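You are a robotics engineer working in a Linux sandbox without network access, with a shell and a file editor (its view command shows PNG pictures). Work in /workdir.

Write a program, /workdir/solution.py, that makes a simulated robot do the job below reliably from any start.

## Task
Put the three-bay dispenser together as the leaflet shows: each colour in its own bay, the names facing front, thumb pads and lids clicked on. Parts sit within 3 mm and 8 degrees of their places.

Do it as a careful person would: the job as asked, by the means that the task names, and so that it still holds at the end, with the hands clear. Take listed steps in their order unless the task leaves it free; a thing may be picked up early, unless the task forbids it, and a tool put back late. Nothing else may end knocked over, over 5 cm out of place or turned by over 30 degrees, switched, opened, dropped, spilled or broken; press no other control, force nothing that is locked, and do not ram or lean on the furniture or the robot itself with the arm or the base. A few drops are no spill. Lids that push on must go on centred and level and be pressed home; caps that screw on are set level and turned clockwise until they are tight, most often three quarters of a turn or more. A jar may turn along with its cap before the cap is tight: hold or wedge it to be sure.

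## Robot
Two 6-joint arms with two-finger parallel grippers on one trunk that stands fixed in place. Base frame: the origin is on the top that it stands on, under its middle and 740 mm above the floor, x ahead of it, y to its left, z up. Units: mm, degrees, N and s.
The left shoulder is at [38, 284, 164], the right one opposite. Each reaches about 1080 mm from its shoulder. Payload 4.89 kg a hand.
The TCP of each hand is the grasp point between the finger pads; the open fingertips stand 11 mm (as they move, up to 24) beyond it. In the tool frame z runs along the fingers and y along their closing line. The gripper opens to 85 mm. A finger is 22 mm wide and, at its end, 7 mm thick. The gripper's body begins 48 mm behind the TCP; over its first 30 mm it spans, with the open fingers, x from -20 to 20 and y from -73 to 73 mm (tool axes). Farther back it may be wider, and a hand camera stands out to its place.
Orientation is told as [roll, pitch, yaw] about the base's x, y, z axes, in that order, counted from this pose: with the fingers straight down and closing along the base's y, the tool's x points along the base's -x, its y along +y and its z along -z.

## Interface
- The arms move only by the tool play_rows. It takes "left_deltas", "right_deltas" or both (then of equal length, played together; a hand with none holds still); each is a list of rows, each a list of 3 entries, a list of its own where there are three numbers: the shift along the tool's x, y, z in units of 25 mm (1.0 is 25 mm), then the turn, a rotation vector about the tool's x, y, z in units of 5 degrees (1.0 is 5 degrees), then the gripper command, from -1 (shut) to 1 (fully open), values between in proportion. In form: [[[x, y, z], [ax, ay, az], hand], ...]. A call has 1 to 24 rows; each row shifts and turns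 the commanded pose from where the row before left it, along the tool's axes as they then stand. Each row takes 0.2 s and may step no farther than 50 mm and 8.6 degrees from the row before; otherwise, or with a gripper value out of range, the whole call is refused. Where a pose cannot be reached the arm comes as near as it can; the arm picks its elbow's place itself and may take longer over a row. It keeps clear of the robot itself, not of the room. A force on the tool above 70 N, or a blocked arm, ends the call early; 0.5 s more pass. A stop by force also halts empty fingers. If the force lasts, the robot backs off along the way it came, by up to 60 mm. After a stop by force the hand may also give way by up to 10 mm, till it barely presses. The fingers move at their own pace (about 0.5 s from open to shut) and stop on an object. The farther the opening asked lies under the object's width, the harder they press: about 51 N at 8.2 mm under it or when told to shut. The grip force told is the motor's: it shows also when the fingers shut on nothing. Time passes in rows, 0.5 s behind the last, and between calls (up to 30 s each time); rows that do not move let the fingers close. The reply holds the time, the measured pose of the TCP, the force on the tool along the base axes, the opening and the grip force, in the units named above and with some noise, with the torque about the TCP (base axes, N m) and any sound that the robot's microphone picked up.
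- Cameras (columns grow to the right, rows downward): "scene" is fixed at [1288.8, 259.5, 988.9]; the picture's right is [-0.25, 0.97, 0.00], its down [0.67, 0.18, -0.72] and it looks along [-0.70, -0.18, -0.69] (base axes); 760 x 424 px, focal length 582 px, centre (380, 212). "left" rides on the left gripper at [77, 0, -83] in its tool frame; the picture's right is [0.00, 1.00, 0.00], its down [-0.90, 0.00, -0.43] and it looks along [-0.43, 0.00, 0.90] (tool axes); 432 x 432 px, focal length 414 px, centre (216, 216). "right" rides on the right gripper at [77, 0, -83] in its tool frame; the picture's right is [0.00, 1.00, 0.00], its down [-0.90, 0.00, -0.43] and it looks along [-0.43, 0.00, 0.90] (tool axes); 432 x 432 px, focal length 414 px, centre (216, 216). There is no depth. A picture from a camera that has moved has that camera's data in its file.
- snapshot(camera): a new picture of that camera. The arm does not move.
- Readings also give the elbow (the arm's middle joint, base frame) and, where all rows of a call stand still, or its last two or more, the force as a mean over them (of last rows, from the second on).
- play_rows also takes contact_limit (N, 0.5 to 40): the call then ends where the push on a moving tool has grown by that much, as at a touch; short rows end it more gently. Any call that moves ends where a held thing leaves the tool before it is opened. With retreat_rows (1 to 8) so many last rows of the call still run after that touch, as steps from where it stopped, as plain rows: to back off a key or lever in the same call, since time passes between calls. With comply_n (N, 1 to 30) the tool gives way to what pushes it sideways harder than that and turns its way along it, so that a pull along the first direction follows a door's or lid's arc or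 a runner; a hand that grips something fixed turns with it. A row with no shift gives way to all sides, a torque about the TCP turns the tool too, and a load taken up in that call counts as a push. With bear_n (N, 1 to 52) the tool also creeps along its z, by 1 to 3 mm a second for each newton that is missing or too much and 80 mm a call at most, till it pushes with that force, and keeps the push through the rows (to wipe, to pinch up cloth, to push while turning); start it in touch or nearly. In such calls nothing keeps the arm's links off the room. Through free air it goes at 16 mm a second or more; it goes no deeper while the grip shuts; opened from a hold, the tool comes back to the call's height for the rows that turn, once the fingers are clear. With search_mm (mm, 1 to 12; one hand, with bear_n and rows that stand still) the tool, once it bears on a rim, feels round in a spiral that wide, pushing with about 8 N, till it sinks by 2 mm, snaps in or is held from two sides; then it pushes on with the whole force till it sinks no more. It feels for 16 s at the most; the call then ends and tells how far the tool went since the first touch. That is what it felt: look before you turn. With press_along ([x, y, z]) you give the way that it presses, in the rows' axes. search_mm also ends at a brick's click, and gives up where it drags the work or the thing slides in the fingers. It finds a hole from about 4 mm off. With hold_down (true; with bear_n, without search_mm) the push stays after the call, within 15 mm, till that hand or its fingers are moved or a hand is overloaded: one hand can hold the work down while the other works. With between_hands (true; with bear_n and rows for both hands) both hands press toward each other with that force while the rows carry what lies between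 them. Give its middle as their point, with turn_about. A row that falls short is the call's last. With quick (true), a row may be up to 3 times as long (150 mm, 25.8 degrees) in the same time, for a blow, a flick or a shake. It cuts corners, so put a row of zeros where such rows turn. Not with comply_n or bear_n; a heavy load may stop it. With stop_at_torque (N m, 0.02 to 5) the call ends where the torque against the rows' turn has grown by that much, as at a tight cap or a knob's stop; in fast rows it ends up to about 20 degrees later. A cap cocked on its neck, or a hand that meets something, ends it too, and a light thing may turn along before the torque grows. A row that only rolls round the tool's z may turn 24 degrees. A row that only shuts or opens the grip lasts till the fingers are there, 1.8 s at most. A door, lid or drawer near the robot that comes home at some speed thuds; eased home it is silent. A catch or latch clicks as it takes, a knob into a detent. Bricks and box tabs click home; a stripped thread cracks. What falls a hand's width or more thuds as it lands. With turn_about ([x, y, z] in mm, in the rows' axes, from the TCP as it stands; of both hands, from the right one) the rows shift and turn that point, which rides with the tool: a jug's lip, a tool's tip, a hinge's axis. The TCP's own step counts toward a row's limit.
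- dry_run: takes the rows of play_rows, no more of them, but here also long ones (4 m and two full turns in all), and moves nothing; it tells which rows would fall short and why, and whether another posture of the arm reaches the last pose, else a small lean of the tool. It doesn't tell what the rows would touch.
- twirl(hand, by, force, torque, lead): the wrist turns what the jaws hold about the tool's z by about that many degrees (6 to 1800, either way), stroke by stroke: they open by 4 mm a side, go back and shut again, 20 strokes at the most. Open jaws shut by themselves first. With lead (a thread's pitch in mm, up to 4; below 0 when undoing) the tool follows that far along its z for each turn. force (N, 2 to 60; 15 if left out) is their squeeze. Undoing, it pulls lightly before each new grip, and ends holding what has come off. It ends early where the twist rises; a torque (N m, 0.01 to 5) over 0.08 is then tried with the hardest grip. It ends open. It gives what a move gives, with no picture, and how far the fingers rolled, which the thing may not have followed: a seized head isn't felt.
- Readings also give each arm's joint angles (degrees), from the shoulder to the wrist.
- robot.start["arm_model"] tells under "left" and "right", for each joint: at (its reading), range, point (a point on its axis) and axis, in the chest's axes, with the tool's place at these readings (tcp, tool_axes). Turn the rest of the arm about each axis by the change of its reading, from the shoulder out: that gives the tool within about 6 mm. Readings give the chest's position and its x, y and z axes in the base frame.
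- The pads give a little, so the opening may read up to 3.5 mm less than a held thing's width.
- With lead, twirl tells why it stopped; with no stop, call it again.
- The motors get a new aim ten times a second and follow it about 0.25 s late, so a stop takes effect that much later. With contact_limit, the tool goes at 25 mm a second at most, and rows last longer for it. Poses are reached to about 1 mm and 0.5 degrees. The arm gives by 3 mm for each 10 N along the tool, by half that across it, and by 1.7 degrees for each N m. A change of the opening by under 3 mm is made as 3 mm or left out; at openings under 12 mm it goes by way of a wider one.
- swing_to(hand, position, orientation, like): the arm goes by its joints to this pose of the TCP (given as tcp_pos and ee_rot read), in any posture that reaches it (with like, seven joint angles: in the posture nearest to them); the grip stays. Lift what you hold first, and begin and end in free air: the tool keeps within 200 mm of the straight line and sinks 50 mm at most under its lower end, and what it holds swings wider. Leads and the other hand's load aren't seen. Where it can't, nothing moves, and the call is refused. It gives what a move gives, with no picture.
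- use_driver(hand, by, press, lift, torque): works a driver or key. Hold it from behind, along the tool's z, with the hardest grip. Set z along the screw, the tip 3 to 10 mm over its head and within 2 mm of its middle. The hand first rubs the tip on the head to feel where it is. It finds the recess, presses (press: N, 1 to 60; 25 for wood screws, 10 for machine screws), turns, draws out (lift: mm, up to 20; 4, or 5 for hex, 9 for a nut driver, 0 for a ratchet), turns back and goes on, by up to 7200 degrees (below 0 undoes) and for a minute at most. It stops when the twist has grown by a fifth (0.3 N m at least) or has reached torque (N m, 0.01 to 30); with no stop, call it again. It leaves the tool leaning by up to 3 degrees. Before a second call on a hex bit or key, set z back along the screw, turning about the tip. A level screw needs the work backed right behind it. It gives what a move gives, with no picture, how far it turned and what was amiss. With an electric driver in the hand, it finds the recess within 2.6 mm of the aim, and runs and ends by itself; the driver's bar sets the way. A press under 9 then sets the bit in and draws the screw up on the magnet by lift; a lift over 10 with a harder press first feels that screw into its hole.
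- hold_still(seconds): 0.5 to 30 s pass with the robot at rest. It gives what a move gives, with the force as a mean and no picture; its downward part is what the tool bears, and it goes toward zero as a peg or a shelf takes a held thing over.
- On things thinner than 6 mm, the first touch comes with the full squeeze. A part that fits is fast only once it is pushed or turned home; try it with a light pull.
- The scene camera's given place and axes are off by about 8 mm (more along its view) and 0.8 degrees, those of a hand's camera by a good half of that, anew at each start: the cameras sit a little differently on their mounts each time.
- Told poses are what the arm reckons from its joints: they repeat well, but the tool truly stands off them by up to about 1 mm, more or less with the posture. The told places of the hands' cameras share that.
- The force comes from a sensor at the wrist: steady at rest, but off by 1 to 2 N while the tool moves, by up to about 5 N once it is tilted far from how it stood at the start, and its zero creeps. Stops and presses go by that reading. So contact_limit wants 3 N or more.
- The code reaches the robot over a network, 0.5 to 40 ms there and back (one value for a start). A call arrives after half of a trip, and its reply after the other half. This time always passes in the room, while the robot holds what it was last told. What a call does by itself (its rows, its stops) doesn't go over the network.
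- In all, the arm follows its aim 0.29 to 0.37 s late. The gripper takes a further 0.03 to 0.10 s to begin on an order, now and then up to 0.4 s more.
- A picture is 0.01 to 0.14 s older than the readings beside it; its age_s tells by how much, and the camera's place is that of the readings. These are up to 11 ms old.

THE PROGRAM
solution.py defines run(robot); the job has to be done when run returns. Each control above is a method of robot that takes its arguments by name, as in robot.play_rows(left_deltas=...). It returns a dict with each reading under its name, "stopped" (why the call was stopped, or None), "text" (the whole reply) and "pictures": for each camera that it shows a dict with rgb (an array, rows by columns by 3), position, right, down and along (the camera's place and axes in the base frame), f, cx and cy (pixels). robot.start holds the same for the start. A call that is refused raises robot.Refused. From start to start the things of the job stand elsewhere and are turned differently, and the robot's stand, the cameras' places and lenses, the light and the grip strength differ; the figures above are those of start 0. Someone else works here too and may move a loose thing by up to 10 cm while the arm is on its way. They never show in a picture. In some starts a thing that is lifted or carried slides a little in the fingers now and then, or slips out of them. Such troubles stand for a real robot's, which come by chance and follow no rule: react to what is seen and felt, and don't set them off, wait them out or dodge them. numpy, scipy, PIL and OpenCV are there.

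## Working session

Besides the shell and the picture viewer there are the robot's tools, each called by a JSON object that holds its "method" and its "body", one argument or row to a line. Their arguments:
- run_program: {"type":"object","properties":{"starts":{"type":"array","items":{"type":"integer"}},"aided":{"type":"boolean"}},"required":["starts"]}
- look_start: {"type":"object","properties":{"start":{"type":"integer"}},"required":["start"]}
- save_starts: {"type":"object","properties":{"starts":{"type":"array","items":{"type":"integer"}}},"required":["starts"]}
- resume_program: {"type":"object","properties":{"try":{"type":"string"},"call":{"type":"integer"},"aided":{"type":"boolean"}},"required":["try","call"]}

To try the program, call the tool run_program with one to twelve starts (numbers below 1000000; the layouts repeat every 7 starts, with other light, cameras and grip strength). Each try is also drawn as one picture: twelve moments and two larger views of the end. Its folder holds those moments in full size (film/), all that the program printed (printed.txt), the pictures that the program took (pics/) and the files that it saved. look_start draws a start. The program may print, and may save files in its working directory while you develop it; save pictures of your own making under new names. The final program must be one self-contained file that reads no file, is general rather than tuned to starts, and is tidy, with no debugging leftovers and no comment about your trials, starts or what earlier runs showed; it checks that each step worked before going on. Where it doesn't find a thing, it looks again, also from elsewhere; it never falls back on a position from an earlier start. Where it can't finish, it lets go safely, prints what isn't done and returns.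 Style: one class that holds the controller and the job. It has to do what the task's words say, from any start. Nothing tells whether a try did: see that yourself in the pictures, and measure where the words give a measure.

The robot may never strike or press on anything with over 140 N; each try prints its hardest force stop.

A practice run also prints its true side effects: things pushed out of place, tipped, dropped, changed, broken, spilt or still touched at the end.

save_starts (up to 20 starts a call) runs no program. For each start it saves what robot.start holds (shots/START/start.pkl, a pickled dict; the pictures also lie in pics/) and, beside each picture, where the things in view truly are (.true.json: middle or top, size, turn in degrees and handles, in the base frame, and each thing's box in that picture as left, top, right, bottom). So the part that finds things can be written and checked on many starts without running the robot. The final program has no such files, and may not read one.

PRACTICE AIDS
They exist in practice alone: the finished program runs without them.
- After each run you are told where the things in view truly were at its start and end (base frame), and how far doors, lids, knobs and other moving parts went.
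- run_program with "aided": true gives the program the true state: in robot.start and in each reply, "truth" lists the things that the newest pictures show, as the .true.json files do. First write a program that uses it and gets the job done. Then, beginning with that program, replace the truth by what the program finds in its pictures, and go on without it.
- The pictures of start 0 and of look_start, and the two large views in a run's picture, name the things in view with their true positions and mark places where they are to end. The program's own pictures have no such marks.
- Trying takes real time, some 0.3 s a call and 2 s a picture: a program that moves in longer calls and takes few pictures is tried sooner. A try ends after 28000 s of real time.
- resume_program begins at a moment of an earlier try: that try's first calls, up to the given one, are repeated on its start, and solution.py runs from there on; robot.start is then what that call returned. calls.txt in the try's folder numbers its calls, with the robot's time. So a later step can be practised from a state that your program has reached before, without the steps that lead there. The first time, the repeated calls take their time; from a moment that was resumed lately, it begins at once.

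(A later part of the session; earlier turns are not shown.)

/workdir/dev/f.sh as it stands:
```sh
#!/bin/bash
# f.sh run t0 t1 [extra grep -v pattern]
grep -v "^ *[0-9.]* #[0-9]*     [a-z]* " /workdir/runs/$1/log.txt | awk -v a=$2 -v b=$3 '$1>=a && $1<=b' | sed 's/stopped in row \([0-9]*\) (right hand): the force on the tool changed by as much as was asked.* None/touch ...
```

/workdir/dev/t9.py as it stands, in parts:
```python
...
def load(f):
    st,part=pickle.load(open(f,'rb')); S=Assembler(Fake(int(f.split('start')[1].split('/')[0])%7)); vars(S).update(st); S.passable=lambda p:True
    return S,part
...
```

{"method": "run_program", "body": {
  "starts": [0,1,2,3,4,5,6,7,8,9,10,11],
  "aided": true
}}

```text
start 0: the program ran to its end; ended at 1406 s after 887 calls; force stops 0; side effects: dp chamber shampoo on the floor; picture: runs/019_start0/film.png
truly, at the start (base frame, mm): dispenser frame middle [324.0, 20.0, 56.0], turned 55.0 degrees; dispenser pump middle [76.0, -207.0, 37.0], turned 48.0 degrees; shampoo chamber middle [601.0, 297.0, 54.0], turned 45.0 degrees; dispenser pump middle [119.0, -159.0, 37.0], turned 48.0 degrees; rinse chamber middle [474.0, 170.0, 54.0], turned 45.0 degrees; dispenser pump middle [163.0, -111.0, 37.0], turned 48.0 degrees; gel chamber middle [537.0, 233.0, 54.0], turned 45.0 degrees; chamber lid middle [544.0, 99.0, 17.0], turned 45.0 degrees; yellow thumb pad middle [197.0, -230.0, 13.0], turned 48.0 degrees; chamber lid middle [608.0, 163.0, 17.0], turned 45.0 degrees; pink thumb pad middle [241.0, -181.0, 13.0], turned 48.0 degrees; chamber lid middle [672.0, 226.0, 17.0], turned 45.0 degrees; teal thumb pad middle [153.0, -278.0, 13.0], turned 48.0 degrees; dispenser tray middle [573.0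, 198.0, 6.0], turned 45.0 degrees; dispenser leaflet middle [189.0, 244.0, 133.0], turned 56.0 degrees
truly, at the end (base frame, mm): dispenser frame middle [324.0, 20.0, 56.0], turned 55.0 degrees; shampoo chamber middle [1113.0, -659.0, -715.0], turned 73.0 degrees; rinse chamber middle [314.0, 27.0, 142.0], turned 55.0 degrees; dispenser pump middle [273.0, -29.0, 71.0], turned 10.0 degrees; gel chamber middle [353.0, 85.0, 142.0], turned 55.0 degrees; chamber lid middle [544.0, 99.0, 17.0], turned 45.0 degrees; yellow thumb pad middle [316.0, -60.0, 85.0], turned 134.0 degrees; chamber lid middle [608.0, 163.0, 17.0], turned 45.0 degrees; pink thumb pad middle [356.0, -2.0, 85.0], turned -17.0 degrees; chamber lid middle [672.0, 226.0, 17.0], turned 45.0 degrees; teal thumb pad middle [396.0, 55.0, 85.0], turned 132.0 degrees
[192] Looking again: the pump slipped out of the fingers.
[288] Looking again: the hand met something.
[645] Looking again: DROP chamber z146.
[788] Looking again: DROP chamber z54.
[859] Looking again: the chamber could not be made out where it was expected.
[958] Looking again: the chamber could not be made out where it was expected.
[1046] Looking again: the chamber could not be made out where it was expected.
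[1195] Looking again: there is no way to take the chamber.
[1297] Looking again: the chamber could not be made out where it was expected.
[1317] Looking again: there is no place from which to look at the chamber.
[1362] Looking again: there is no place from which to look at the chamber.
GAVE UP
t 1406.4 calls 887 pics 148 cpu 646

start 1: the program ran to its end; ended at 939 s after 842 calls; force stops 0; side effects: none; picture: runs/019_start1/film.png
truly, at the start (base frame, mm): dispenser frame middle [333.0, -14.0, 56.0], turned 36.0 degrees; dispenser pump middle [65.0, -211.0, 37.0], turned 51.0 degrees; shampoo chamber middle [601.0, 297.0, 54.0], turned 45.0 degrees; dispenser pump middle [106.0, -161.0, 37.0], turned 51.0 degrees; rinse chamber middle [474.0, 170.0, 54.0], turned 45.0 degrees; dispenser pump middle [147.0, -110.0, 37.0], turned 51.0 degrees; gel chamber middle [537.0, 233.0, 54.0], turned 45.0 degrees; chamber lid middle [544.0, 99.0, 17.0], turned 45.0 degrees; yellow thumb pad middle [188.0, -227.0, 13.0], turned 51.0 degrees; chamber lid middle [608.0, 163.0, 17.0], turned 45.0 degrees; pink thumb pad middle [229.0, -176.0, 13.0], turned 51.0 degrees; chamber lid middle [672.0, 226.0, 17.0], turned 45.0 degrees; teal thumb pad middle [146.0, -277.0, 13.0], turned 51.0 degrees; dispenser tray middle [573.0, 198.0, 6.0], turned 45.0 degrees; dispenser leaflet middle [207.0, 257.0, 133.0], turned 44.0 degrees
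truly, at the end (base frame, mm): dispenser frame middle [333.0, -14.0, 56.0], turned 36.0 degrees; shampoo chamber middle [270.0, -45.0, 142.0], turned 36.0 degrees; rinse chamber middle [326.0, -4.0, 142.0], turned 36.0 degrees; gel chamber middle [382.0, 37.0, 142.0], turned 36.0 degrees; chamber lid middle [270.0, -45.0, 198.0], turned 36.0 degrees; yellow thumb pad middle [300.0, -87.0, 85.0], turned 115.0 degrees; chamber lid middle [326.0, -4.0, 198.0], turned 36.0 degrees; pink thumb pad middle [357.0, -46.0, 85.0], turned -34.0 degrees; chamber lid middle [382.0, 37.0, 198.0], turned 36.0 degrees; teal thumb pad middle [413.0, -4.0, 85.0], turned 126.0 degrees
[331] Looking again: the pad is no longer where it was.
[432] Looking again: DROP chamber z92.
[474] Looking again: DROP chamber z47.
[685] Looking again: DROP lid z64.
[730] Looking again: DROP lid z48.
[765] Looking again: the lid did not click.
[837] Looking again: there is no way to take the lid.
[869] Looking again: there is no way to take the lid.
The dispenser is put together.
t 939.2 calls 842 pics 138 cpu 103

start 2: the program ran to its end; ended at 864 s after 755 calls; force stops 0; side effects: none; picture: runs/019_start2/film.png
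truly, at the start (base frame, mm): dispenser frame middle [337.0, 8.0, 56.0], turned 24.0 degrees; dispenser pump middle [57.0, -184.0, 37.0], turned 37.0 degrees; shampoo chamber middle [608.0, 287.0, 54.0], turned 46.0 degrees; dispenser pump middle [109.0, -145.0, 37.0], turned 37.0 degrees; rinse chamber middle [481.0, 159.0, 54.0], turned 46.0 degrees; dispenser pump middle [161.0, -106.0, 37.0], turned 37.0 degrees; gel chamber middle [544.0, 223.0, 54.0], turned 46.0 degrees; chamber lid middle [553.0, 89.0, 17.0], turned 46.0 degrees; yellow thumb pad middle [173.0, -229.0, 13.0], turned 37.0 degrees; chamber lid middle [616.0, 153.0, 17.0], turned 46.0 degrees; pink thumb pad middle [224.0, -190.0, 13.0], turned 37.0 degrees; chamber lid middle [679.0, 217.0, 17.0], turned 46.0 degrees; teal thumb pad middle [121.0, -268.0, 13.0], turned 37.0 degrees; dispenser leaflet middle [177.0, 245.0, 133.0], turned 38.0 degrees; dispenser tray middle [580.0, 188.0, 6.0], turned 46.0 degrees
truly, at the end (base frame, mm): dispenser frame middle [337.0, 8.0, 56.0], turned 24.0 degrees; shampoo chamber middle [269.0, -9.0, 142.0], turned 24.0 degrees; rinse chamber middle [332.0, 20.0, 142.0], turned 24.0 degrees; gel chamber middle [396.0, 49.0, 142.0], turned 24.0 degrees; chamber lid middle [269.0, -9.0, 198.0], turned 23.0 degrees; yellow thumb pad middle [290.0, -57.0, 85.0], turned 65.0 degrees; chamber lid middle [332.0, 20.0, 198.0], turned 25.0 degrees; pink thumb pad middle [354.0, -28.0, 85.0], turned 93.0 degrees; chamber lid middle [396.0, 49.0, 198.0], turned 24.0 degrees; teal thumb pad middle [418.0, 1.0, 85.0], turned 91.0 degrees
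[547] Looking again: DROP chamber z22.
[584] Looking again: DROP chamber z56.
[710] Looking again: DROP lid z103.
[750] Looking again: DROP lid z96.
The dispenser is put together.
t 863.8 calls 755 pics 113 cpu 122

start 3: the program ran to its end; ended at 1452 s after 972 calls; force stops 0; side effects: none; picture: runs/019_start3/film.png
truly, at the start (base frame, mm): dispenser frame middle [371.0, 73.0, 56.0], turned 49.0 degrees; dispenser pump middle [107.0, -164.0, 37.0], turned 56.0 degrees; shampoo chamber middle [591.0, 382.0, 54.0], turned 44.0 degrees; dispenser pump middle [144.0, -111.0, 37.0], turned 56.0 degrees; rinse chamber middle [461.0, 258.0, 54.0], turned 44.0 degrees; dispenser pump middle [180.0, -57.0, 37.0], turned 56.0 degrees; gel chamber middle [526.0, 320.0, 54.0], turned 44.0 degrees; chamber lid middle [531.0, 186.0, 17.0], turned 44.0 degrees; yellow thumb pad middle [231.0, -170.0, 13.0], turned 56.0 degrees; chamber lid middle [596.0, 248.0, 17.0], turned 44.0 degrees; pink thumb pad middle [267.0, -116.0, 13.0], turned 56.0 degrees; chamber lid middle [661.0, 310.0, 17.0], turned 44.0 degrees; teal thumb pad middle [194.0, -223.0, 13.0], turned 56.0 degrees; dispenser tray middle [561.0, 284.0, 6.0], turned 44.0 degrees; dispenser leaflet middle [201.0, 248.0, 133.0], turned 56.0 degrees
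truly, at the end (base frame, mm): dispenser frame middle [374.0, 4.0, 56.0], turned 46.0 degrees; shampoo chamber middle [316.0, -38.0, 142.0], turned 46.0 degrees; rinse chamber middle [364.0, 13.0, 142.0], turned 46.0 degrees; gel chamber middle [413.0, 64.0, 142.0], turned 46.0 degrees; chamber lid middle [384.0, 46.0, 205.0], turned 48.0 degrees; yellow thumb pad middle [354.0, -73.0, 85.0], turned 105.0 degrees; chamber lid middle [598.0, 248.0, 17.0], turned 40.0 degrees; pink thumb pad middle [402.0, -23.0, 85.0], turned 69.0 degrees; chamber lid middle [661.0, 310.0, 17.0], turned 44.0 degrees; teal thumb pad middle [451.0, 27.0, 85.0], turned 125.0 degrees
[450] Looking again: DROP chamber z143.
[520] Looking again: the arm fell short.
Looking again: the arm fell short.
[657] Looking again: DROP chamber z185.
[950] Looking again: the lid is no longer where it was.
[998] Looking again: DROP lid z217.
[1017] Looking again: the lid could not be made out where it was expected.
[1078] Looking again: the lid could not be made out where it was expected.
[1190] Looking again: the lid could not be made out where it was expected.
[1269] Looking again: the lid could not be made out where it was expected.
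[1346] Looking again: the lid could not be made out where it was expected.
[1427] Looking again: there is no way to take the lid.
GAVE UP
t 1452.2 calls 972 pics 164 cpu 651

start 4: the program ran to its end; ended at 1268 s after 1002 calls; force stops 0; side effects: none; picture: runs/019_start4/film.png
truly, at the start (base frame, mm): dispenser frame middle [311.0, 72.0, 56.0], turned 44.0 degrees; dispenser pump middle [65.0, -128.0, 37.0], turned 45.0 degrees; shampoo chamber middle [616.0, 356.0, 54.0], turned 45.0 degrees; dispenser pump middle [111.0, -82.0, 37.0], turned 45.0 degrees; rinse chamber middle [489.0, 227.0, 54.0], turned 45.0 degrees; dispenser pump middle [157.0, -37.0, 37.0], turned 45.0 degrees; gel chamber middle [552.0, 291.0, 54.0], turned 45.0 degrees; chamber lid middle [560.0, 157.0, 17.0], turned 45.0 degrees; yellow thumb pad middle [185.0, -157.0, 13.0], turned 45.0 degrees; chamber lid middle [624.0, 221.0, 17.0], turned 45.0 degrees; pink thumb pad middle [231.0, -111.0, 13.0], turned 45.0 degrees; chamber lid middle [687.0, 285.0, 17.0], turned 45.0 degrees; teal thumb pad middle [138.0, -203.0, 13.0], turned 45.0 degrees; dispenser leaflet middle [240.0, 300.0, 133.0], turned 56.0 degrees; dispenser tray middle [588.0, 256.0, 6.0], turned 45.0 degrees
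truly, at the end (base frame, mm): dispenser frame middle [311.0, 72.0, 56.0], turned 44.0 degrees; shampoo chamber middle [252.0, 32.0, 142.0], turned 44.0 degrees; rinse chamber middle [303.0, 82.0, 142.0], turned 44.0 degrees; gel chamber middle [352.0, 129.0, 142.0], turned 45.0 degrees; chamber lid middle [252.0, 32.0, 198.0], turned 44.0 degrees; yellow thumb pad middle [288.0, -5.0, 85.0], turned 91.0 degrees; chamber lid middle [303.0, 82.0, 198.0], turned 44.0 degrees; pink thumb pad middle [339.0, 44.0, 85.0], turned 57.0 degrees; chamber lid middle [352.0, 129.0, 198.0], turned -135.0 degrees; teal thumb pad middle [389.0, 92.0, 85.0], turned 87.0 degrees
[419] Looking again: DROP chamber z127.
[472] Looking again: DROP chamber z52.
[980] Looking again: DROP lid z199.
[1024] Looking again: DROP lid z193.
[1044] Looking again: the lid could not be made out where it was expected.
[1104] Looking again: there is no place from which to look at the lid.
[1189] Looking again: the hand met something.
The dispenser is put together.
t 1268.4 calls 1002 pics 159 cpu 240

start 5: the program ran to its end; ended at 955 s after 826 calls; force stops 0; side effects: none; picture: runs/019_start5/film.png
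truly, at the start (base frame, mm): dispenser frame middle [350.0, 49.0, 56.0], turned 57.0 degrees; dispenser pump middle [70.0, -138.0, 37.0], turned 45.0 degrees; shampoo chamber middle [601.0, 368.0, 54.0], turned 45.0 degrees; dispenser pump middle [116.0, -92.0, 37.0], turned 45.0 degrees; rinse chamber middle [474.0, 240.0, 54.0], turned 45.0 degrees; dispenser pump middle [162.0, -46.0, 37.0], turned 45.0 degrees; gel chamber middle [537.0, 304.0, 54.0], turned 45.0 degrees; chamber lid middle [544.0, 170.0, 17.0], turned 45.0 degrees; yellow thumb pad middle [190.0, -166.0, 13.0], turned 45.0 degrees; chamber lid middle [608.0, 233.0, 17.0], turned 45.0 degrees; pink thumb pad middle [236.0, -120.0, 13.0], turned 45.0 degrees; chamber lid middle [672.0, 297.0, 17.0], turned 45.0 degrees; teal thumb pad middle [144.0, -212.0, 13.0], turned 45.0 degrees; dispenser leaflet middle [146.0, 238.0, 133.0], turned 53.0 degrees; dispenser tray middle [573.0, 269.0, 6.0], turned 45.0 degrees
truly, at the end (base frame, mm): dispenser frame middle [350.0, 49.0, 56.0], turned 57.0 degrees; shampoo chamber middle [302.0, -3.0, 142.0], turned 57.0 degrees; dispenser pump middle [339.0, 56.0, 71.0], turned 43.0 degrees; rinse chamber middle [540.0, 304.0, 33.0], turned 29.0 degrees; gel chamber middle [377.0, 114.0, 142.0], turned 57.0 degrees; chamber lid middle [544.0, 170.0, 17.0], turned 45.0 degrees; yellow thumb pad middle [345.0, -32.0, 85.0], turned -19.0 degrees; chamber lid middle [608.0, 233.0, 17.0], turned 45.0 degrees; pink thumb pad middle [383.0, 27.0, 85.0], turned 41.0 degrees; chamber lid middle [672.0, 297.0, 17.0], turned 45.0 degrees; teal thumb pad middle [421.0, 86.0, 85.0], turned -23.0 degrees
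[349] Looking again: the pad is no longer where it was.
[500] Looking again: DROP chamber z100.
[601] Looking again: DROP chamber z91.
[724] Looking again: the hand met something.
[764] Looking again: the hand met something.
[805] Looking again: the hand met something.
[846] Looking again: the hand met something.
[889] Looking again: the hand met something.
[934] Looking again: the hand met something.
GAVE UP
t 954.9 calls 826 pics 130 cpu 128

start 6: the program ran to its end; ended at 2417 s after 1780 calls; force stops 0; side effects: none; picture: runs/019_start6/film.png
truly, at the start (base frame, mm): dispenser frame middle [343.0, -14.0, 56.0], turned 45.0 degrees; dispenser pump middle [62.0, -175.0, 37.0], turned 37.0 degrees; shampoo chamber middle [601.0, 297.0, 54.0], turned 45.0 degrees; dispenser pump middle [114.0, -136.0, 37.0], turned 37.0 degrees; rinse chamber middle [474.0, 170.0, 54.0], turned 45.0 degrees; dispenser pump middle [166.0, -96.0, 37.0], turned 37.0 degrees; gel chamber middle [537.0, 233.0, 54.0], turned 45.0 degrees; chamber lid middle [544.0, 99.0, 17.0], turned 45.0 degrees; yellow thumb pad middle [177.0, -219.0, 13.0], turned 37.0 degrees; chamber lid middle [608.0, 163.0, 17.0], turned 45.0 degrees; pink thumb pad middle [229.0, -180.0, 13.0], turned 37.0 degrees; chamber lid middle [672.0, 226.0, 17.0], turned 45.0 degrees; teal thumb pad middle [125.0, -258.0, 13.0], turned 37.0 degrees; dispenser tray middle [573.0, 198.0, 6.0], turned 45.0 degrees; dispenser leaflet middle [181.0, 237.0, 133.0], turned 51.0 degrees
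truly, at the end (base frame, mm): dispenser frame middle [344.0, -14.0, 56.0], turned 45.0 degrees; dispenser pump middle [384.0, 44.0, 71.0], turned -72.0 degrees; shampoo chamber middle [590.0, 271.0, 33.0], turned -153.0 degrees; dispenser pump middle [335.0, -5.0, 71.0], turned -38.0 degrees; rinse chamber middle [298.0, -44.0, 130.0], turned 44.0 degrees; gel chamber middle [492.0, 159.0, 33.0], turned -52.0 degrees; chamber lid middle [547.0, 97.0, 17.0], turned 40.0 degrees; yellow thumb pad middle [322.0, -92.0, 85.0], turned 114.0 degrees; chamber lid middle [604.0, 141.0, 17.0], turned 37.0 degrees; pink thumb pad middle [372.0, -42.0, 85.0], turned -38.0 degrees; chamber lid middle [678.0, 227.0, 17.0], turned 45.0 degrees; teal thumb pad middle [421.0, 7.0, 85.0], turned -70.0 degrees
[463] Looking again: DROP chamber z116.
[605] Looking again: DROP chamber z213.
[713] Looking again: the chamber could not be made out where it was expected.
[842] Looking again: the hand met something.
[983] Looking again: the chamber is no longer where it was.
Looking again: the frame was not found.
Looking again: the frame was not found.
Looking again: the frame was not found.
Looking again: the frame was not found.
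Looking again: the frame was not found.
Looking again: the frame was not found.
Looking again: the frame was not found.
Looking again: the frame was not found.
Looking again: the frame was not found.
Looking again: the frame was not found.
Looking again: the frame was not found.
Looking again: the frame was not found.
Looking again: the frame was not found.
Looking again: the frame was not found.
Looking again: the frame was not found.
Not done: the chamber of bay 1, the lid of bay 1, the lid of bay 2, the lid of bay 3
t 2417.0 calls 1780 pics 309 cpu 1499

start 7: the program ran to its end; ended at 1120 s after 969 calls; force stops 0; side effects: none; picture: runs/019_start7/film.png
truly, at the start (base frame, mm): dispenser frame middle [324.0, 20.0, 56.0], turned 55.0 degrees; dispenser pump middle [76.0, -207.0, 37.0], turned 48.0 degrees; shampoo chamber middle [601.0, 297.0, 54.0], turned 45.0 degrees; dispenser pump middle [119.0, -159.0, 37.0], turned 48.0 degrees; rinse chamber middle [474.0, 170.0, 54.0], turned 45.0 degrees; dispenser pump middle [163.0, -111.0, 37.0], turned 48.0 degrees; gel chamber middle [537.0, 233.0, 54.0], turned 45.0 degrees; chamber lid middle [544.0, 99.0, 17.0], turned 45.0 degrees; yellow thumb pad middle [197.0, -230.0, 13.0], turned 48.0 degrees; chamber lid middle [608.0, 163.0, 17.0], turned 45.0 degrees; pink thumb pad middle [241.0, -181.0, 13.0], turned 48.0 degrees; chamber lid middle [672.0, 226.0, 17.0], turned 45.0 degrees; teal thumb pad middle [153.0, -278.0, 13.0], turned 48.0 degrees; dispenser tray middle [573.0, 198.0, 6.0], turned 45.0 degrees; dispenser leaflet middle [189.0, 244.0, 133.0], turned 56.0 degrees
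truly, at the end (base frame, mm): dispenser frame middle [323.0, 21.0, 56.0], turned 54.0 degrees; shampoo chamber middle [429.0, 323.0, 25.0], turned 150.0 degrees; rinse chamber middle [312.0, 28.0, 142.0], turned 55.0 degrees; dispenser pump middle [272.0, -29.0, 71.0], turned 26.0 degrees; gel chamber middle [354.0, 85.0, 142.0], turned 52.0 degrees; chamber lid middle [544.0, 99.0, 17.0], turned 45.0 degrees; yellow thumb pad middle [314.0, -59.0, 85.0], turned 130.0 degrees; chamber lid middle [608.0, 163.0, 17.0], turned 45.0 degrees; pink thumb pad middle [355.0, -2.0, 85.0], turned 132.0 degrees; chamber lid middle [672.0, 226.0, 17.0], turned 45.0 degrees; teal thumb pad middle [396.0, 55.0, 85.0], turned 131.0 degrees
[452] Looking again: DROP chamber z130.
[538] Looking again: the chamber could not be made out where it was expected.
[652] Looking again: the hand met something.
[695] Looking again: DROP chamber z108.
[744] Looking again: the hand met something.
[895] Looking again: the hand met something.
[934] Looking again: the hand met something.
[973] Looking again: the hand met something.
[1015] Looking again: the hand met something.
[1057] Looking again: the hand met something.
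[1103] Looking again: the hand met something.
GAVE UP
t 1120.3 calls 969 pics 143 cpu 175

start 8: the program ran to its end; ended at 1063 s after 885 calls; force stops 0; side effects: none; picture: runs/019_start8/film.png
truly, at the start (base frame, mm): dispenser frame middle [333.0, -14.0, 56.0], turned 36.0 degrees; dispenser pump middle [65.0, -211.0, 37.0], turned 51.0 degrees; shampoo chamber middle [601.0, 297.0, 54.0], turned 45.0 degrees; dispenser pump middle [106.0, -161.0, 37.0], turned 51.0 degrees; rinse chamber middle [474.0, 170.0, 54.0], turned 45.0 degrees; dispenser pump middle [147.0, -110.0, 37.0], turned 51.0 degrees; gel chamber middle [537.0, 233.0, 54.0], turned 45.0 degrees; chamber lid middle [544.0, 99.0, 17.0], turned 45.0 degrees; yellow thumb pad middle [188.0, -227.0, 13.0], turned 51.0 degrees; chamber lid middle [608.0, 163.0, 17.0], turned 45.0 degrees; pink thumb pad middle [229.0, -176.0, 13.0], turned 51.0 degrees; chamber lid middle [672.0, 226.0, 17.0], turned 45.0 degrees; teal thumb pad middle [146.0, -277.0, 13.0], turned 51.0 degrees; dispenser tray middle [573.0, 198.0, 6.0], turned 45.0 degrees; dispenser leaflet middle [207.0, 257.0, 133.0], turned 44.0 degrees
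truly, at the end (base frame, mm): dispenser frame middle [333.0, -14.0, 56.0], turned 36.0 degrees; shampoo chamber middle [269.0, -45.0, 142.0], turned 36.0 degrees; rinse chamber middle [327.0, -4.0, 142.0], turned 37.0 degrees; gel chamber middle [382.0, 38.0, 142.0], turned 36.0 degrees; chamber lid middle [269.0, -45.0, 198.0], turned 36.0 degrees; yellow thumb pad middle [300.0, -87.0, 85.0], turned 116.0 degrees; chamber lid middle [382.0, 38.0, 198.0], turned 36.0 degrees; pink thumb pad middle [357.0, -46.0, 85.0], turned -36.0 degrees; chamber lid middle [327.0, -4.0, 198.0], turned 37.0 degrees; teal thumb pad middle [413.0, -4.0, 85.0], turned 116.0 degrees
truly, parts that move: brown carton left bottom flap turns from 90 (shut) to 0 (open) degrees: 0 at the start, 0 to 0 on the way, 0 at the end; brown carton front bottom flap turns from 90 (shut) to 0 (open) degrees: 0 at the start, 0 to 0 on the way, 0 at the end; brown carton back bottom flap turns from 90 (shut) to 0 (open) degrees: 0 at the start, 0 to 0 on the way, 0 at the end
[408] Looking again: DROP chamber z153.
[450] Looking again: DROP chamber z135.
[564] Looking again: the chamber could not be made out where it was expected.
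[894] Looking again: DROP lid z28.
[985] Looking again: DROP lid z134.
The dispenser is put together.
t 1063.1 calls 885 pics 137 cpu 122

start 9: the program ran to its end; ended at 1281 s after 944 calls; force stops 0; side effects: none; picture: runs/019_start9/film.png
truly, at the start (base frame, mm): dispenser frame middle [337.0, 8.0, 56.0], turned 24.0 degrees; dispenser pump middle [57.0, -184.0, 37.0], turned 37.0 degrees; shampoo chamber middle [608.0, 287.0, 54.0], turned 46.0 degrees; dispenser pump middle [109.0, -145.0, 37.0], turned 37.0 degrees; rinse chamber middle [481.0, 159.0, 54.0], turned 46.0 degrees; dispenser pump middle [161.0, -106.0, 37.0], turned 37.0 degrees; gel chamber middle [544.0, 223.0, 54.0], turned 46.0 degrees; chamber lid middle [553.0, 89.0, 17.0], turned 46.0 degrees; yellow thumb pad middle [173.0, -229.0, 13.0], turned 37.0 degrees; chamber lid middle [616.0, 153.0, 17.0], turned 46.0 degrees; pink thumb pad middle [224.0, -190.0, 13.0], turned 37.0 degrees; chamber lid middle [679.0, 217.0, 17.0], turned 46.0 degrees; teal thumb pad middle [121.0, -268.0, 13.0], turned 37.0 degrees; dispenser leaflet middle [177.0, 245.0, 133.0], turned 38.0 degrees; dispenser tray middle [580.0, 188.0, 6.0], turned 46.0 degrees
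truly, at the end (base frame, mm): dispenser frame middle [337.0, 8.0, 56.0], turned 25.0 degrees; shampoo chamber middle [268.0, -9.0, 142.0], turned 24.0 degrees; rinse chamber middle [331.0, 19.0, 142.0], turned 25.0 degrees; gel chamber middle [395.0, 49.0, 142.0], turned 24.0 degrees; chamber lid middle [359.0, 30.0, 205.0], turned 72.0 degrees; yellow thumb pad middle [290.0, -57.0, 85.0], turned 91.0 degrees; chamber lid middle [616.0, 153.0, 17.0], turned 45.0 degrees; pink thumb pad middle [354.0, -28.0, 85.0], turned 92.0 degrees; chamber lid middle [679.0, 217.0, 17.0], turned 45.0 degrees; teal thumb pad middle [418.0, 1.0, 85.0], turned 90.0 degrees
[133] Looking again: the pump slipped out of the fingers.
[243] Looking again: there is no place from which to look at the pump.
[615] Looking again: DROP chamber z22.
[656] Looking again: DROP chamber z56.
[750] Looking again: DROP lid z217.
[799] Looking again: DROP lid z216.
[862] Looking again: the lid could not be made out where it was expected.
[924] Looking again: the lid could not be made out where it was expected.
[992] Looking again: there is no way to take the lid.
[1096] Looking again: the frame is no longer where it was.
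[1174] Looking again: the lid could not be made out where it was expected.
[1255] Looking again: there is no way to take the lid.
GAVE UP
t 1281.2 calls 944 pics 158 cpu 560

start 10: the program ran to its end; ended at 1084 s after 916 calls; force stops 0; side effects: none; picture: runs/019_start10/film.png
truly, at the start (base frame, mm): dispenser frame middle [371.0, 73.0, 56.0], turned 49.0 degrees; dispenser pump middle [107.0, -164.0, 37.0], turned 56.0 degrees; shampoo chamber middle [591.0, 382.0, 54.0], turned 44.0 degrees; dispenser pump middle [144.0, -111.0, 37.0], turned 56.0 degrees; rinse chamber middle [461.0, 258.0, 54.0], turned 44.0 degrees; dispenser pump middle [180.0, -57.0, 37.0], turned 56.0 degrees; gel chamber middle [526.0, 320.0, 54.0], turned 44.0 degrees; chamber lid middle [531.0, 186.0, 17.0], turned 44.0 degrees; yellow thumb pad middle [231.0, -170.0, 13.0], turned 56.0 degrees; chamber lid middle [596.0, 248.0, 17.0], turned 44.0 degrees; pink thumb pad middle [267.0, -116.0, 13.0], turned 56.0 degrees; chamber lid middle [661.0, 310.0, 17.0], turned 44.0 degrees; teal thumb pad middle [194.0, -223.0, 13.0], turned 56.0 degrees; dispenser tray middle [561.0, 284.0, 6.0], turned 44.0 degrees; dispenser leaflet middle [201.0, 248.0, 133.0], turned 56.0 degrees
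truly, at the end (base frame, mm): dispenser frame middle [371.0, 73.0, 56.0], turned 49.0 degrees; shampoo chamber middle [314.0, 29.0, 142.0], turned 49.0 degrees; rinse chamber middle [361.0, 81.0, 142.0], turned 48.0 degrees; gel chamber middle [407.0, 133.0, 142.0], turned 49.0 degrees; chamber lid middle [585.0, 105.0, 14.0], turned -111.0 degrees; yellow thumb pad middle [354.0, -6.0, 85.0], turned 104.0 degrees; chamber lid middle [589.0, 218.0, 17.0], turned 43.0 degrees; pink thumb pad middle [400.0, 47.0, 85.0], turned 74.0 degrees; chamber lid middle [655.0, 279.0, 17.0], turned 42.0 degrees; teal thumb pad middle [447.0, 99.0, 85.0], turned 133.0 degrees
[466] Looking again: DROP chamber z48.
[516] Looking again: DROP chamber z128.
[721] Looking again: DROP lid z216.
[764] Looking again: the hand met something.
[815] Looking again: the arm fell short.
[899] Looking again: the arm fell short.
[980] Looking again: the lid is no longer where it was.
[1021] Looking again: the lid is no longer where it was.
[1063] Looking again: the lid is no longer where it was.
GAVE UP
t 1084.3 calls 916 pics 144 cpu 164

start 11: the program ran to its end; ended at 1158 s after 946 calls; force stops 0; side effects: none; picture: runs/019_start11/film.png
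truly, at the start (base frame, mm): dispenser frame middle [311.0, 72.0, 56.0], turned 44.0 degrees; dispenser pump middle [65.0, -128.0, 37.0], turned 45.0 degrees; shampoo chamber middle [616.0, 356.0, 54.0], turned 45.0 degrees; dispenser pump middle [111.0, -82.0, 37.0], turned 45.0 degrees; rinse chamber middle [489.0, 227.0, 54.0], turned 45.0 degrees; dispenser pump middle [157.0, -37.0, 37.0], turned 45.0 degrees; gel chamber middle [552.0, 291.0, 54.0], turned 45.0 degrees; chamber lid middle [560.0, 157.0, 17.0], turned 45.0 degrees; yellow thumb pad middle [185.0, -157.0, 13.0], turned 45.0 degrees; chamber lid middle [624.0, 221.0, 17.0], turned 45.0 degrees; pink thumb pad middle [231.0, -111.0, 13.0], turned 45.0 degrees; chamber lid middle [687.0, 285.0, 17.0], turned 45.0 degrees; teal thumb pad middle [138.0, -203.0, 13.0], turned 45.0 degrees; dispenser tray middle [588.0, 256.0, 6.0], turned 45.0 degrees; dispenser leaflet middle [240.0, 300.0, 133.0], turned 56.0 degrees
truly, at the end (base frame, mm): dispenser frame middle [311.0, 72.0, 56.0], turned 44.0 degrees; shampoo chamber middle [252.0, 31.0, 142.0], turned 44.0 degrees; rinse chamber middle [303.0, 81.0, 142.0], turned 43.0 degrees; gel chamber middle [353.0, 130.0, 142.0], turned 44.0 degrees; chamber lid middle [252.0, 31.0, 198.0], turned 44.0 degrees; yellow thumb pad middle [288.0, -5.0, 85.0], turned 88.0 degrees; chamber lid middle [303.0, 81.0, 198.0], turned 44.0 degrees; pink thumb pad middle [339.0, 43.0, 85.0], turned 57.0 degrees; chamber lid middle [549.0, 335.0, 17.0], turned -10.0 degrees; teal thumb pad middle [389.0, 92.0, 85.0], turned 49.0 degrees
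[352] Looking again: the pad is no longer where it was.
[399] Looking again: the pad slipped out of the fingers.
[506] Looking again: DROP chamber z65.
[640] Looking again: DROP chamber z178.
[855] Looking again: DROP lid z210.
[887] Looking again: the hand met something.
[928] Looking again: the hand met something.
[1004] Looking again: the hand met something.
[1048] Looking again: the hand met something.
[1087] Looking again: the hand met something.
[1134] Looking again: the hand met something.
GAVE UP
t 1157.5 calls 946 pics 158 cpu 175
```

```bash
cd /workdir; dev/f.sh 019_start5 600 770; echo; dev/f.sh 019_start11 850 930
```

```text
 600.8 #540 DROP chamber 4 21 [412.7 157.   90.5] in frame [124.6   6.8  90.5]
 600.8 #540 SETBACK RuntimeError('DROP chamber z91') ['insert']
 612.7 #554 ===== chamber 1 cpu 77
 624.1 #558   look[79] chamber heading -11 elev 66
 630.0 #562   look[80] chamber heading 109 elev 52
 639.5 #566   look[81] chamber heading -162 elev 66
 639.5 #566  examined chamber pink ['117/117', '110/143', '119/128'] at [491.5 214.7  35.9] err [ 1.5 -0.3 -1.1] lean 94.6/94 yaw 48.4/-135.0
 639.5 #566  plan grasps 1 dry 0 None
 654.1 #570  plan grasps 1 dry 0 None
 654.1 #570  plan grasps 68 dry 0 None
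 654.1 #573  plan grasps 28 dry 0 ('w', 50.5, 'tilt', 270, 'skew', 0, 'yaw 49 -> -150', 'lean 90', '[582.5 327.8  33.2]')
 659.7 #577   follow[82] chamber True 109/116 moved [-0.2  0.7  0.1] [0. 0. 0.] at [491.3 215.3  36. ] err [ 1.3  0.3 -1. ] lean 94.6/94 yaw 48.3/-135.0
 665.8 #582   follow[83] chamber True 80/80 moved [-0.2  0.3 -0.4] [0. 0. 0.] at [491.1 215.6  35.7] err [ 1.1  0.6 -1.3] lean 94.6/94 yaw 48.3/-135.0
 671.8 #587  picked chamber w 50.0 hold [49.8  0.  16.4]
 678.3 #591   follow[84] chamber True 72/80 moved [ 0.1 -0.5  0.1] [ 0.1  0.1 -0. ] at [538.6 302.4  58.2] err [-0.4 -0.6 -0.8] lean 89.9/89 yaw -150.0/-128.0
 684.4 #595    ! play_rows touch row 12 [0.0, -0.1, 0.8]
 687.6 #599   push 4 -> 1.8 click False 2.2:1(-1,-0) 2.0:2(-1,-0) 2.0:2(-0,-0) 1.8:5(-1,-0) 2.0:1(-1,-0) xy [0.4 0.3]
 700.4 #606   look[85] chamber heading -89 elev 80
 707.7 #610   look[86] chamber heading 90 elev 52
 713.7 #614   look[87] chamber heading 0 elev 52
 713.7 #614  examined chamber pink ['108/126', '116/116', '120/127'] at [540.2 303.7  31.9] err [ 0.2 -0.3 -1.1] lean 90.0/90 yaw -149.8/29.0
 713.7 #616  plan grasps 1 dry 0 ('w', 50.5, 'tilt', -50, 'skew', 0, 'yaw -150 -> 57', 'lean 0', '[339.8  55.7  92. ]')
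 723.6 #619    ! play_rows stopped in row 4 (right hand): the arm was blocked (forearm on something outside); the commanded pose is now t None [1.0, -1.7, 1.6]
 723.6 #619 SETBACK RuntimeError('the hand met something') ['pick', 'pick', 'travel', 'glide', 'glide']
 736.9 #633 ===== chamber 1 cpu 97
 740.7 #637   look[91] chamber heading 0 elev 52
 746.0 #641   look[92] chamber heading -89 elev 80
 755.8 #646   look[93] chamber heading 120 elev 52
 755.8 #646  examined chamber pink ['118/128', '108/126', '116/116'] at [540.  303.6  32.2] err [-0.  -0.4 -0.8] lean 89.4/90 yaw -149.9/29.0
 755.8 #648  plan grasps 1 dry 0 ('w', 50.5, 'tilt', 50, 'skew', 0, 'yaw 30 -> -123', 'lean 0', '[339.8  55.7  92. ]')
 762.0 #650    GLIDE short (array([ 6.5, -2.2,  7.5]), array([ 0.3,  0.6, -0.5]))
 763.9 #652    ! play_rows stopped in row 2 (right hand): the arm was blocked (forearm on something outside); the commanded pose is now t None [1.2, -1.8, 1.7]
 763.9 #652 SETBACK RuntimeError('the hand met something') ['pick', 'pick', 'travel', 'glide', 'glide']

 855.1 #696 DROP lid 18 22 [400.6 166.  210. ] in frame [129.2   7.3 210. ]
 855.1 #696 SETBACK RuntimeError('DROP lid z210') ['insert']
 866.5 #710 ===== lid 2 cpu 108
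 873.9 #714   look[111] lid heading 79 elev 52
 878.0 #718   look[112] lid heading 19 elev 52
 878.0 #718  examined lid None ['60/66', '65/66'] at [546.8 328.7  24. ] err [-0.2  0.7  7. ] lean 3.3/180 yaw 169.3/-10.0
 878.0 #720  plan grasps 2 dry 0 ('w', 14, 'tilt', -10, 'skew', 0, 'yaw -11 -> 43', 'lean 0', '[354.1 131.4 185. ]')
 881.7 #724   follow[113] lid True 55/61 moved [ 0.9  0.1 -0.1] [-0.  -0.   0.5] at [547.8 328.8  24. ] err [0.8 0.8 7. ] lean 3.3/180 yaw 169.8/-10.0
 887.3 #728    ! play_rows touch row 8 [0.3, 0.1, 1.2]
 887.3 #728 SETBACK RuntimeError('the hand met something') ['pick', 'pick', 'move', 'glide', 'glide']
 900.9 #742 ===== lid 2 cpu 111
 905.1 #746   look[117] lid heading 50 elev 52
 911.6 #750   look[118] lid heading -102 elev 80
 911.6 #750  examined lid None ['64/66', '66/66'] at [547.6 330.   23.8] err [-0.4  1.   6.8] lean 3.3/180 yaw 169.7/-10.0
 911.6 #752  plan grasps 2 dry 0 ('w', 14, 'tilt', 10, 'skew', 0, 'yaw 169 -> 43', 'lean 0', '[354.1 131.4 185. ]')
 922.4 #757   follow[119] lid True 48/48 moved [-0.2 -0.9  0. ] [ 0.   0.  -0.5] at [547.4 329.1  23.8] err [-0.6  0.1  6.8] lean 3.3/180 yaw 169.1/-10.0
 928.3 #761    ! play_rows touch row 9 [-0.1, 0.0, 1.3]
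 928.3 #761 SETBACK RuntimeError('the hand met something') ['pick', 'pick', 'move', 'glide', 'glide']
```

```bash
cd /workdir && dev/f.sh 019_start7 560 940 "rank\|look\["
```

```text
 586.1 #505  examined chamber yellow ['130/157', '127/156'] at [427.6 323.5  24.6] err [ 0.6  0.5 -0.4] lean 90.0/90 yaw 50.7/51.0
 586.1 #505  plan grasps 1 dry 0 None
 593.5 #508  plan grasps 1 dry 0 None
 593.5 #508  plan grasps 37 dry 0 None
 593.5 #511  plan grasps 18 dry 0 ('w', 58.6, 'tilt', 90, 'skew', 0, 'yaw -39 -> 60', 'lean 90', '[452.6 366.8  29.2]')
 599.2 #515   follow[66] chamber True 121/157 moved [-0.8 -0.  -0.2] [-0.   0.1 -0. ] at [426.8 323.4  24.3] err [-0.2  0.4 -0.7] lean 90.0/90 yaw 50.6/51.0
 605.1 #520   follow[67] chamber True 88/109 moved [-0.4  0.3 -0.4] [-0.  -0.1 -0. ] at [426.4 323.7  23.9] err [-0.6  0.7 -1.1] lean 90.0/90 yaw 50.7/51.0
 611.2 #525  picked chamber w 58.0 hold [-49.2   0.   15. ]
 616.0 #529   follow[68] chamber True 79/109 moved [-0.  -0.2  1. ] [-0.7  0.1 -0. ] at [427.1 323.1  55.9] err [ 0.1 -0.9 -0.1] lean 90.6/90 yaw 149.8/150.0
 622.9 #534   push 4 -> -1.0 click False -1.0:3(-0,-0) -0.9:2(0,0) xy [ 0.9 -1.3]
 633.1 #544  examined chamber yellow ['159/159', '122/157'] at [429.1 323.6  23.6] err [ 0.1  0.6 -1.4] lean 92.0/90 yaw 149.6/150.0
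 633.1 #544  plan grasps 1 dry 0 None
 640.8 #547  plan grasps 1 dry 0 None
 640.8 #549  plan grasps 37 dry 0 ('w', 58.6, 'tilt', 60, 'skew', 0, 'yaw 60 -> -30', 'lean 0', '[ 197.6 -229.3    4. ]')
 646.7 #553   follow[71] chamber True 107/142 moved [-0.  -0.2  0.3] [ 0. -0. -0.] at [429.1 323.4  23.9] err [ 0.1  0.4 -1.1] lean 92.0/90 yaw 149.6/150.0
 652.4 #557    ! play_rows stopped in row 7 (right hand): the arm was blocked (forearm on something outside); the commanded pose is now t None [-0.1, -0.6, -0.4]
 652.4 #557 SETBACK RuntimeError('the hand met something') ['turn_over', 'turn_over', 'pick', 'pick', 'move', 'glide', 'glide']
 664.6 #571 ===== chamber 2 cpu 113
 673.5 #579  examined chamber teal ['143/143', '114/114'] at [538.4 233.4  54.4] err [1.4 0.4 0.4] lean 0.0/0 yaw 44.6/45.0
 673.5 #581  plan grasps 1 dry 0 ('w', 50.5, 'tilt', 0, 'skew', 0, 'yaw 45 -> 55', 'lean 0', '[354.6  84.5  92. ]')
 677.8 #585   follow[77] chamber True 114/114 moved [-0.4 -0.3  0.1] [ 0. -0.  0.] at [537.9 233.2  54.5] err [0.9 0.2 0.5] lean 0.0/0 yaw 44.6/45.0
 683.6 #590   follow[78] chamber True 98/98 moved [-0.1 -0.1  0. ] [ 0.  -0.   0.1] at [537.8 233.1  54.5] err [0.8 0.1 0.5] lean 0.0/0 yaw 44.7/45.0
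 689.7 #595  picked chamber w 50.0 hold [ 0.2  0.  94.3]
 692.9 #597    ! play_rows  thud [0.3, -0.2, -0.9]
 695.4 #598 DROP chamber 10 15 [415.5 133.5 107.6] in frame [145.2  -8.6 107.6]
 695.4 #598 SETBACK RuntimeError('DROP chamber z108') ['insert']
 708.5 #616 ===== chamber 0 cpu 131
 732.2 #624  examined chamber yellow ['159/159', '134/157'] at [429.1 323.2  24. ] err [ 0.1  0.2 -1. ] lean 92.0/90 yaw 149.6/150.0
 732.2 #624  plan grasps 1 dry 0 None
 739.6 #627  plan grasps 1 dry 0 None
 739.6 #629  plan grasps 31 dry 0 ('w', 58.6, 'tilt', 40, 'skew', 0, 'yaw 60 -> -30', 'lean 0', '[ 197.6 -229.3    4. ]')
 744.4 #631    ! play_rows stopped in row 17 (right hand): the arm was blocked (forearm on something outside); the commanded pose is now  None [0.6, -0.3, 0.2]
 744.4 #631 SETBACK RuntimeError('the hand met something') ['turn_over', 'turn_over', 'pick', 'pick', 'travel', 'glide', 'glide']
 758.4 #649 ===== chamber 2 cpu 135
 769.2 #657  examined chamber teal ['115/117', '113/142'] at [500.3 197.9  32.2] err [ 1.3 -0.1 -0.8] lean 90.0/90 yaw 33.0/-145.0
 769.2 #657  plan grasps 1 dry 0 None
 775.4 #660  plan grasps 1 dry 0 None
 775.4 #660  plan grasps 72 dry 0 None
 775.4 #663  plan grasps 78 dry 0 ('w', 50.5, 'tilt', 270, 'skew', 0, 'yaw 33 -> -30', 'lean 90', '[457.1 223.   33.2]')
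 781.0 #667   follow[91] chamber True 116/116 moved [-0.3  0.   0.1] [-0. -0.  0.] at [500.  197.9  32.3] err [ 1.  -0.1 -0.7] lean 90.0/90 yaw 33.0/-145.0
 786.8 #672   follow[92] chamber True 86/86 moved [-0.4 -0.5 -0.3] [-0.2  0.   0. ] at [499.6 197.4  32. ] err [ 0.6 -0.6 -1. ] lean 90.0/90 yaw 33.2/-145.0
 792.9 #677  picked chamber w 50.0 hold [49.5  0.  16.8]
 796.7 #681   follow[93] chamber True 64/86 moved [-0.2  0.  -0.3] [0.  0.4 0.2] at [499.9 198.5  57. ] err [-0.1 -0.5 -1. ] lean 90.9/91 yaw -29.6/153.0
 802.8 #685    ! play_rows touch row 12 [0.5, -0.9, 0.3]
 804.4 #687   push 4 -> 1.9 click False 2.0:2(0,-0) 1.9:3(-0,-1) 2.0:2(-0,0) xy [0.2 1.5]
 825.1 #702  examined chamber teal ['115/137', '120/127', '115/117'] at [501.1 199.3  32. ] err [ 1.1  0.3 -1. ] lean 90.3/90 yaw -28.7/148.0
 825.1 #704  plan grasps 1 dry 0 ('w', 50.5, 'tilt', -40, 'skew', 0, 'yaw -29 -> 55', 'lean 0', '[354.6  84.5  92. ]')
 831.4 #708   follow[97] chamber True 115/115 moved [-0.3  0.5  0.1] [ 0. -0. -0.] at [500.8 199.8  32.1] err [ 0.8  0.8 -0.9] lean 90.3/90 yaw -28.7/148.0
 837.9 #713   follow[98] chamber True 113/115 moved [-0.3 -0.1  0.1] [ 0. -0. -0.] at [500.6 199.7  32.2] err [ 0.6  0.7 -0.8] lean 90.3/90 yaw -28.8/148.0
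 844.0 #718  picked chamber w 50.0 hold [57.2  0.  77.2]
 849.4 #722   follow[99] chamber True 65/68 moved [-0.5 -0.4 -0.9] [-0.4 -0.  -0.1] at [357.9  82.1 175.9] err [ 0.9  0.1 -0.1] lean 0.5/1 yaw 54.8/54.0
 849.4 #722   follow[99] frame True 36/38 moved [-0.8 -0.1  0. ] [ 0. -0.  0.] at [323.9  19.8  56. ] err [-0.1 -0.2 -0. ] lean 0.0/0 yaw 54.8/55.0
 856.8 #727    ! play_rows touch row 8 [0.8, -0.6, 0.9]
 861.6 #733   push 14 -> -0.3 click False -0.2:1(0,0) -0.2:5(-0,-0) -0.2:7(-0,-0) -0.3:12(-1,-0) -0.3:12(-1,-0) -0.3:14(-1,-0) -0.2:1(0,0) xy [-0.7 -0.5]
 864.0 #736   follow[100] frame True 32/32 moved [0.3 0.5 0. ] [ 0. -0. -0.] at [324.1  20.3  56. ] err [ 0.1  0.3 -0. ] lean 0.0/0 yaw 54.8/55.0
 864.0 #736   follow[100] chamber True 51/51 moved [-0.4 -0.3  0.3] [-0.1  0.3 -0.8] at [353.4  84.1 142.3] err [0.4 0.1 0.3] lean 0.3/0 yaw 54.0/54.0
 864.0 #736 ===== chamber 0 cpu 146
 873.4 #744  examined chamber yellow ['143/157', '109/159'] at [429.2 323.2  24.5] err [ 0.2  0.2 -0.5] lean 89.7/90 yaw 150.4/150.0
 873.4 #744  plan grasps 1 dry 0 None
 884.0 #747  plan grasps 1 dry 0 None
 884.0 #749  plan grasps 72 dry 0 ('w', 58.6, 'tilt', 60, 'skew', 0, 'yaw 60 -> -30', 'lean 0', '[474.6 170.7   4. ]')
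 889.7 #753   follow[103] chamber True 128/142 moved [-0.2 -0.3 -0.1] [ 0.   0.1 -0. ] at [429.1 323.   24.5] err [ 0.1 -0.  -0.5] lean 89.7/90 yaw 150.3/150.0
 894.6 #757    ! play_rows stopped in row 7 (right hand): the arm was blocked (forearm on something outside); the commanded pose is now t None [0.3, -1.2, -0.6]
 894.6 #757 SETBACK RuntimeError('the hand met something') ['turn_over', 'turn_over', 'pick', 'pick', 'move', 'glide', 'glide']
 906.9 #771 ===== chamber 0 cpu 154
 916.1 #779  examined chamber yellow ['159/159', '132/157'] at [429.1 323.4  23.6] err [ 0.1  0.4 -1.4] lean 91.9/90 yaw 149.6/150.0
 916.1 #779  plan grasps 1 dry 0 None
 923.8 #782  plan grasps 1 dry 0 None
 923.8 #784  plan grasps 72 dry 0 ('w', 58.6, 'tilt', 60, 'skew', 0, 'yaw 60 -> -30', 'lean 0', '[474.6 170.7   4. ]')
 929.6 #788   follow[109] chamber True 106/142 moved [0.2 0.1 0.4] [0.  0.1 0. ] at [429.3 323.5  24. ] err [ 0.3  0.5 -1. ] lean 91.9/90 yaw 149.5/150.0
 934.1 #792    ! play_rows stopped in row 5 (right hand): the arm was blocked (forearm on something outside); the commanded pose is now t None [0.3, -0.8, 0.2]
 934.1 #792 SETBACK RuntimeError('the hand met something') ['turn_over', 'turn_over', 'pick', 'pick', 'move', 'glide', 'glide']
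```

```bash
cd /workdir && cat dev/base.py | head -40; python3 - <<'EOF'
import pickle,numpy as np
s=pickle.load(open('shots/0/start.pkl','rb'))
np.set_printoptions(suppress=True,precision=2)
for k,v in s['arm_model']['right'].items(): print(k,np.array(v))
print(s['right_elbow'], s['right_joint angles'], s['right_tcp_pos'])
EOF
ls runs/019_start5 runs/019_start5/film; grep -n "blocked" runs/*/log.txt | sed 's/.*runs.\(0[0-9]*_start[0-9]*\).*blocked (\([^)]*\)).*/\1 \2/' | sort | uniq -c; grep -h "" runs/019_start5/calls.txt | sed -n '615,622p' | cut -c1-300
```

```text
import sys,pickle,glob,time,json,os
os.environ['OMP_NUM_THREADS']='1'
exec(''.join(open(f).read() for f in sorted(glob.glob('/workdir/src/[a-f]_*.py'))))
np.set_printoptions(suppress=True,linewidth=220,precision=2)
COL={'shampoo':'yellow','rinse':'pink','gel':'teal'}
def true_thing(t):
    n=t['name']
    if n=='dispenser frame': th=thing('frame',frame_solids(COLOURS))
    elif n=='dispenser pump': th=make_part('pump',None)
    elif 'thumb' in n: th=make_part('pad',n.split()[0])
    elif n=='chamber lid': th=make_part('lid',None)
    elif n.endswith('chamber'): th=make_part('chamber',COL[n.split()[0]])
    else: return None
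    z=t['centre'][2]-th.middle[2]
    if abs(z-4)<.7: z=4
    th.pose=shift(*t['centre'][:2],z)@turn(z=t['yaw']); th.tilt=t['tilt']; return th
def tool(pos,rot): return tool_pose({'r_tcp_pos':pos,'r_ee_rot':rot},'r')
class Fake:
    Refused=KeyError
    def __init__(s,n): s.start=pickle.load(open(f'/workdir/shots/{n}/start.pkl','rb'))
def draw(S,view,items,s=1.0):
    im=cv2.resize(np.asarray(view.picture['rgb']),None,fx=s,fy=s,interpolation=cv2.INTER_CUBIC)
    for it in items:
        o=S.outline(view,it,S.in_sight(view,it))
        off,ok=S.find_edges(o,2.5)
        for p,d,k in zip(o.pixels,off,ok):
            cv2.circle(im,tuple(np.round(((p+.5)*s-.5)*16).astype(int)),18,((0,255,0) if abs(d)<1.8 else (255,0,0)) if k else (0,0,255),-1,cv2.LINE_AA,4)
    return im[::-1,::-1] if im.shape[0]==im.shape[1] else im
def sheet(ims,cols,f='/tmp/m.png'):
    ims=list(ims)
    while len(ims)%cols: ims.append(ims[0]*0)
    cv2.imwrite(f,np.vstack([np.hstack(ims[i:i+cols]) for i in range(0,len(ims),cols)])[...,::-1])
at [  7.28  -1.83   0.   100.78  98.91  89.99   7.29]
range [[-170.  170.]
 [ -95.  112.]
 [   0.    0.]
 [   2.  164.]
 [ -66.  273.]
 [-170.  170.]
 [-175.  175.]]
point [[  60.  -420.     0. ]
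 [  42.5 -283.1    0. ]
 [  42.5 -283.1    0. ]
 [  45.7 -414.8  424.8]
 [ 429.8 -365.7  363.8]
 [ 413.7 -239.7  363.8]
 [ 512.8 -227.   263.7]]
axis [[ 0.    0.    1.  ]
 [-0.13  0.99  0.  ]
 [ 0.    0.    0.  ]
 [-0.13  0.99  0.  ]
 [ 0.13 -0.99  0.  ]
 [-0.99 -0.13  0.  ]
 [-0.    0.   -1.  ]]
slides [False False False False False False False]
tcp [ 512.7 -227.   121.7]
tool_axes [[-1.  0.  0.]
 [ 0.  1.  0.]
 [-0.  0. -1.]]
[46.1, -415.2, 588.9] [7.3, -1.8, 0.0, 100.8, 98.9, 90.0, 7.3] [512.6, -227.1, 285.8]
runs/019_start5:
calls.txt
data.pkl
film
film.png
log.txt
pics
printed.txt
solution.py
state570.pkl

runs/019_start5/film:
00_0s.png
01_49s.png
02_91s.png
03_114s.png
04_165s.png
05_231s.png
06_320s.png
07_442s.png
08_620s.png
09_725s.png
10_848s.png
11_955s.png
      6 019_start5 forearm on something outside
      8 019_start7 forearm on something outside
615 715.7 s dry_run
616 715.8 s dry_run
617 715.9 s dry_run
618 721.3 s play_rows
619 723.6 s play_rows
620 723.6 s dry_run
621 724.8 s play_rows
622 724.9 s dry_run
```

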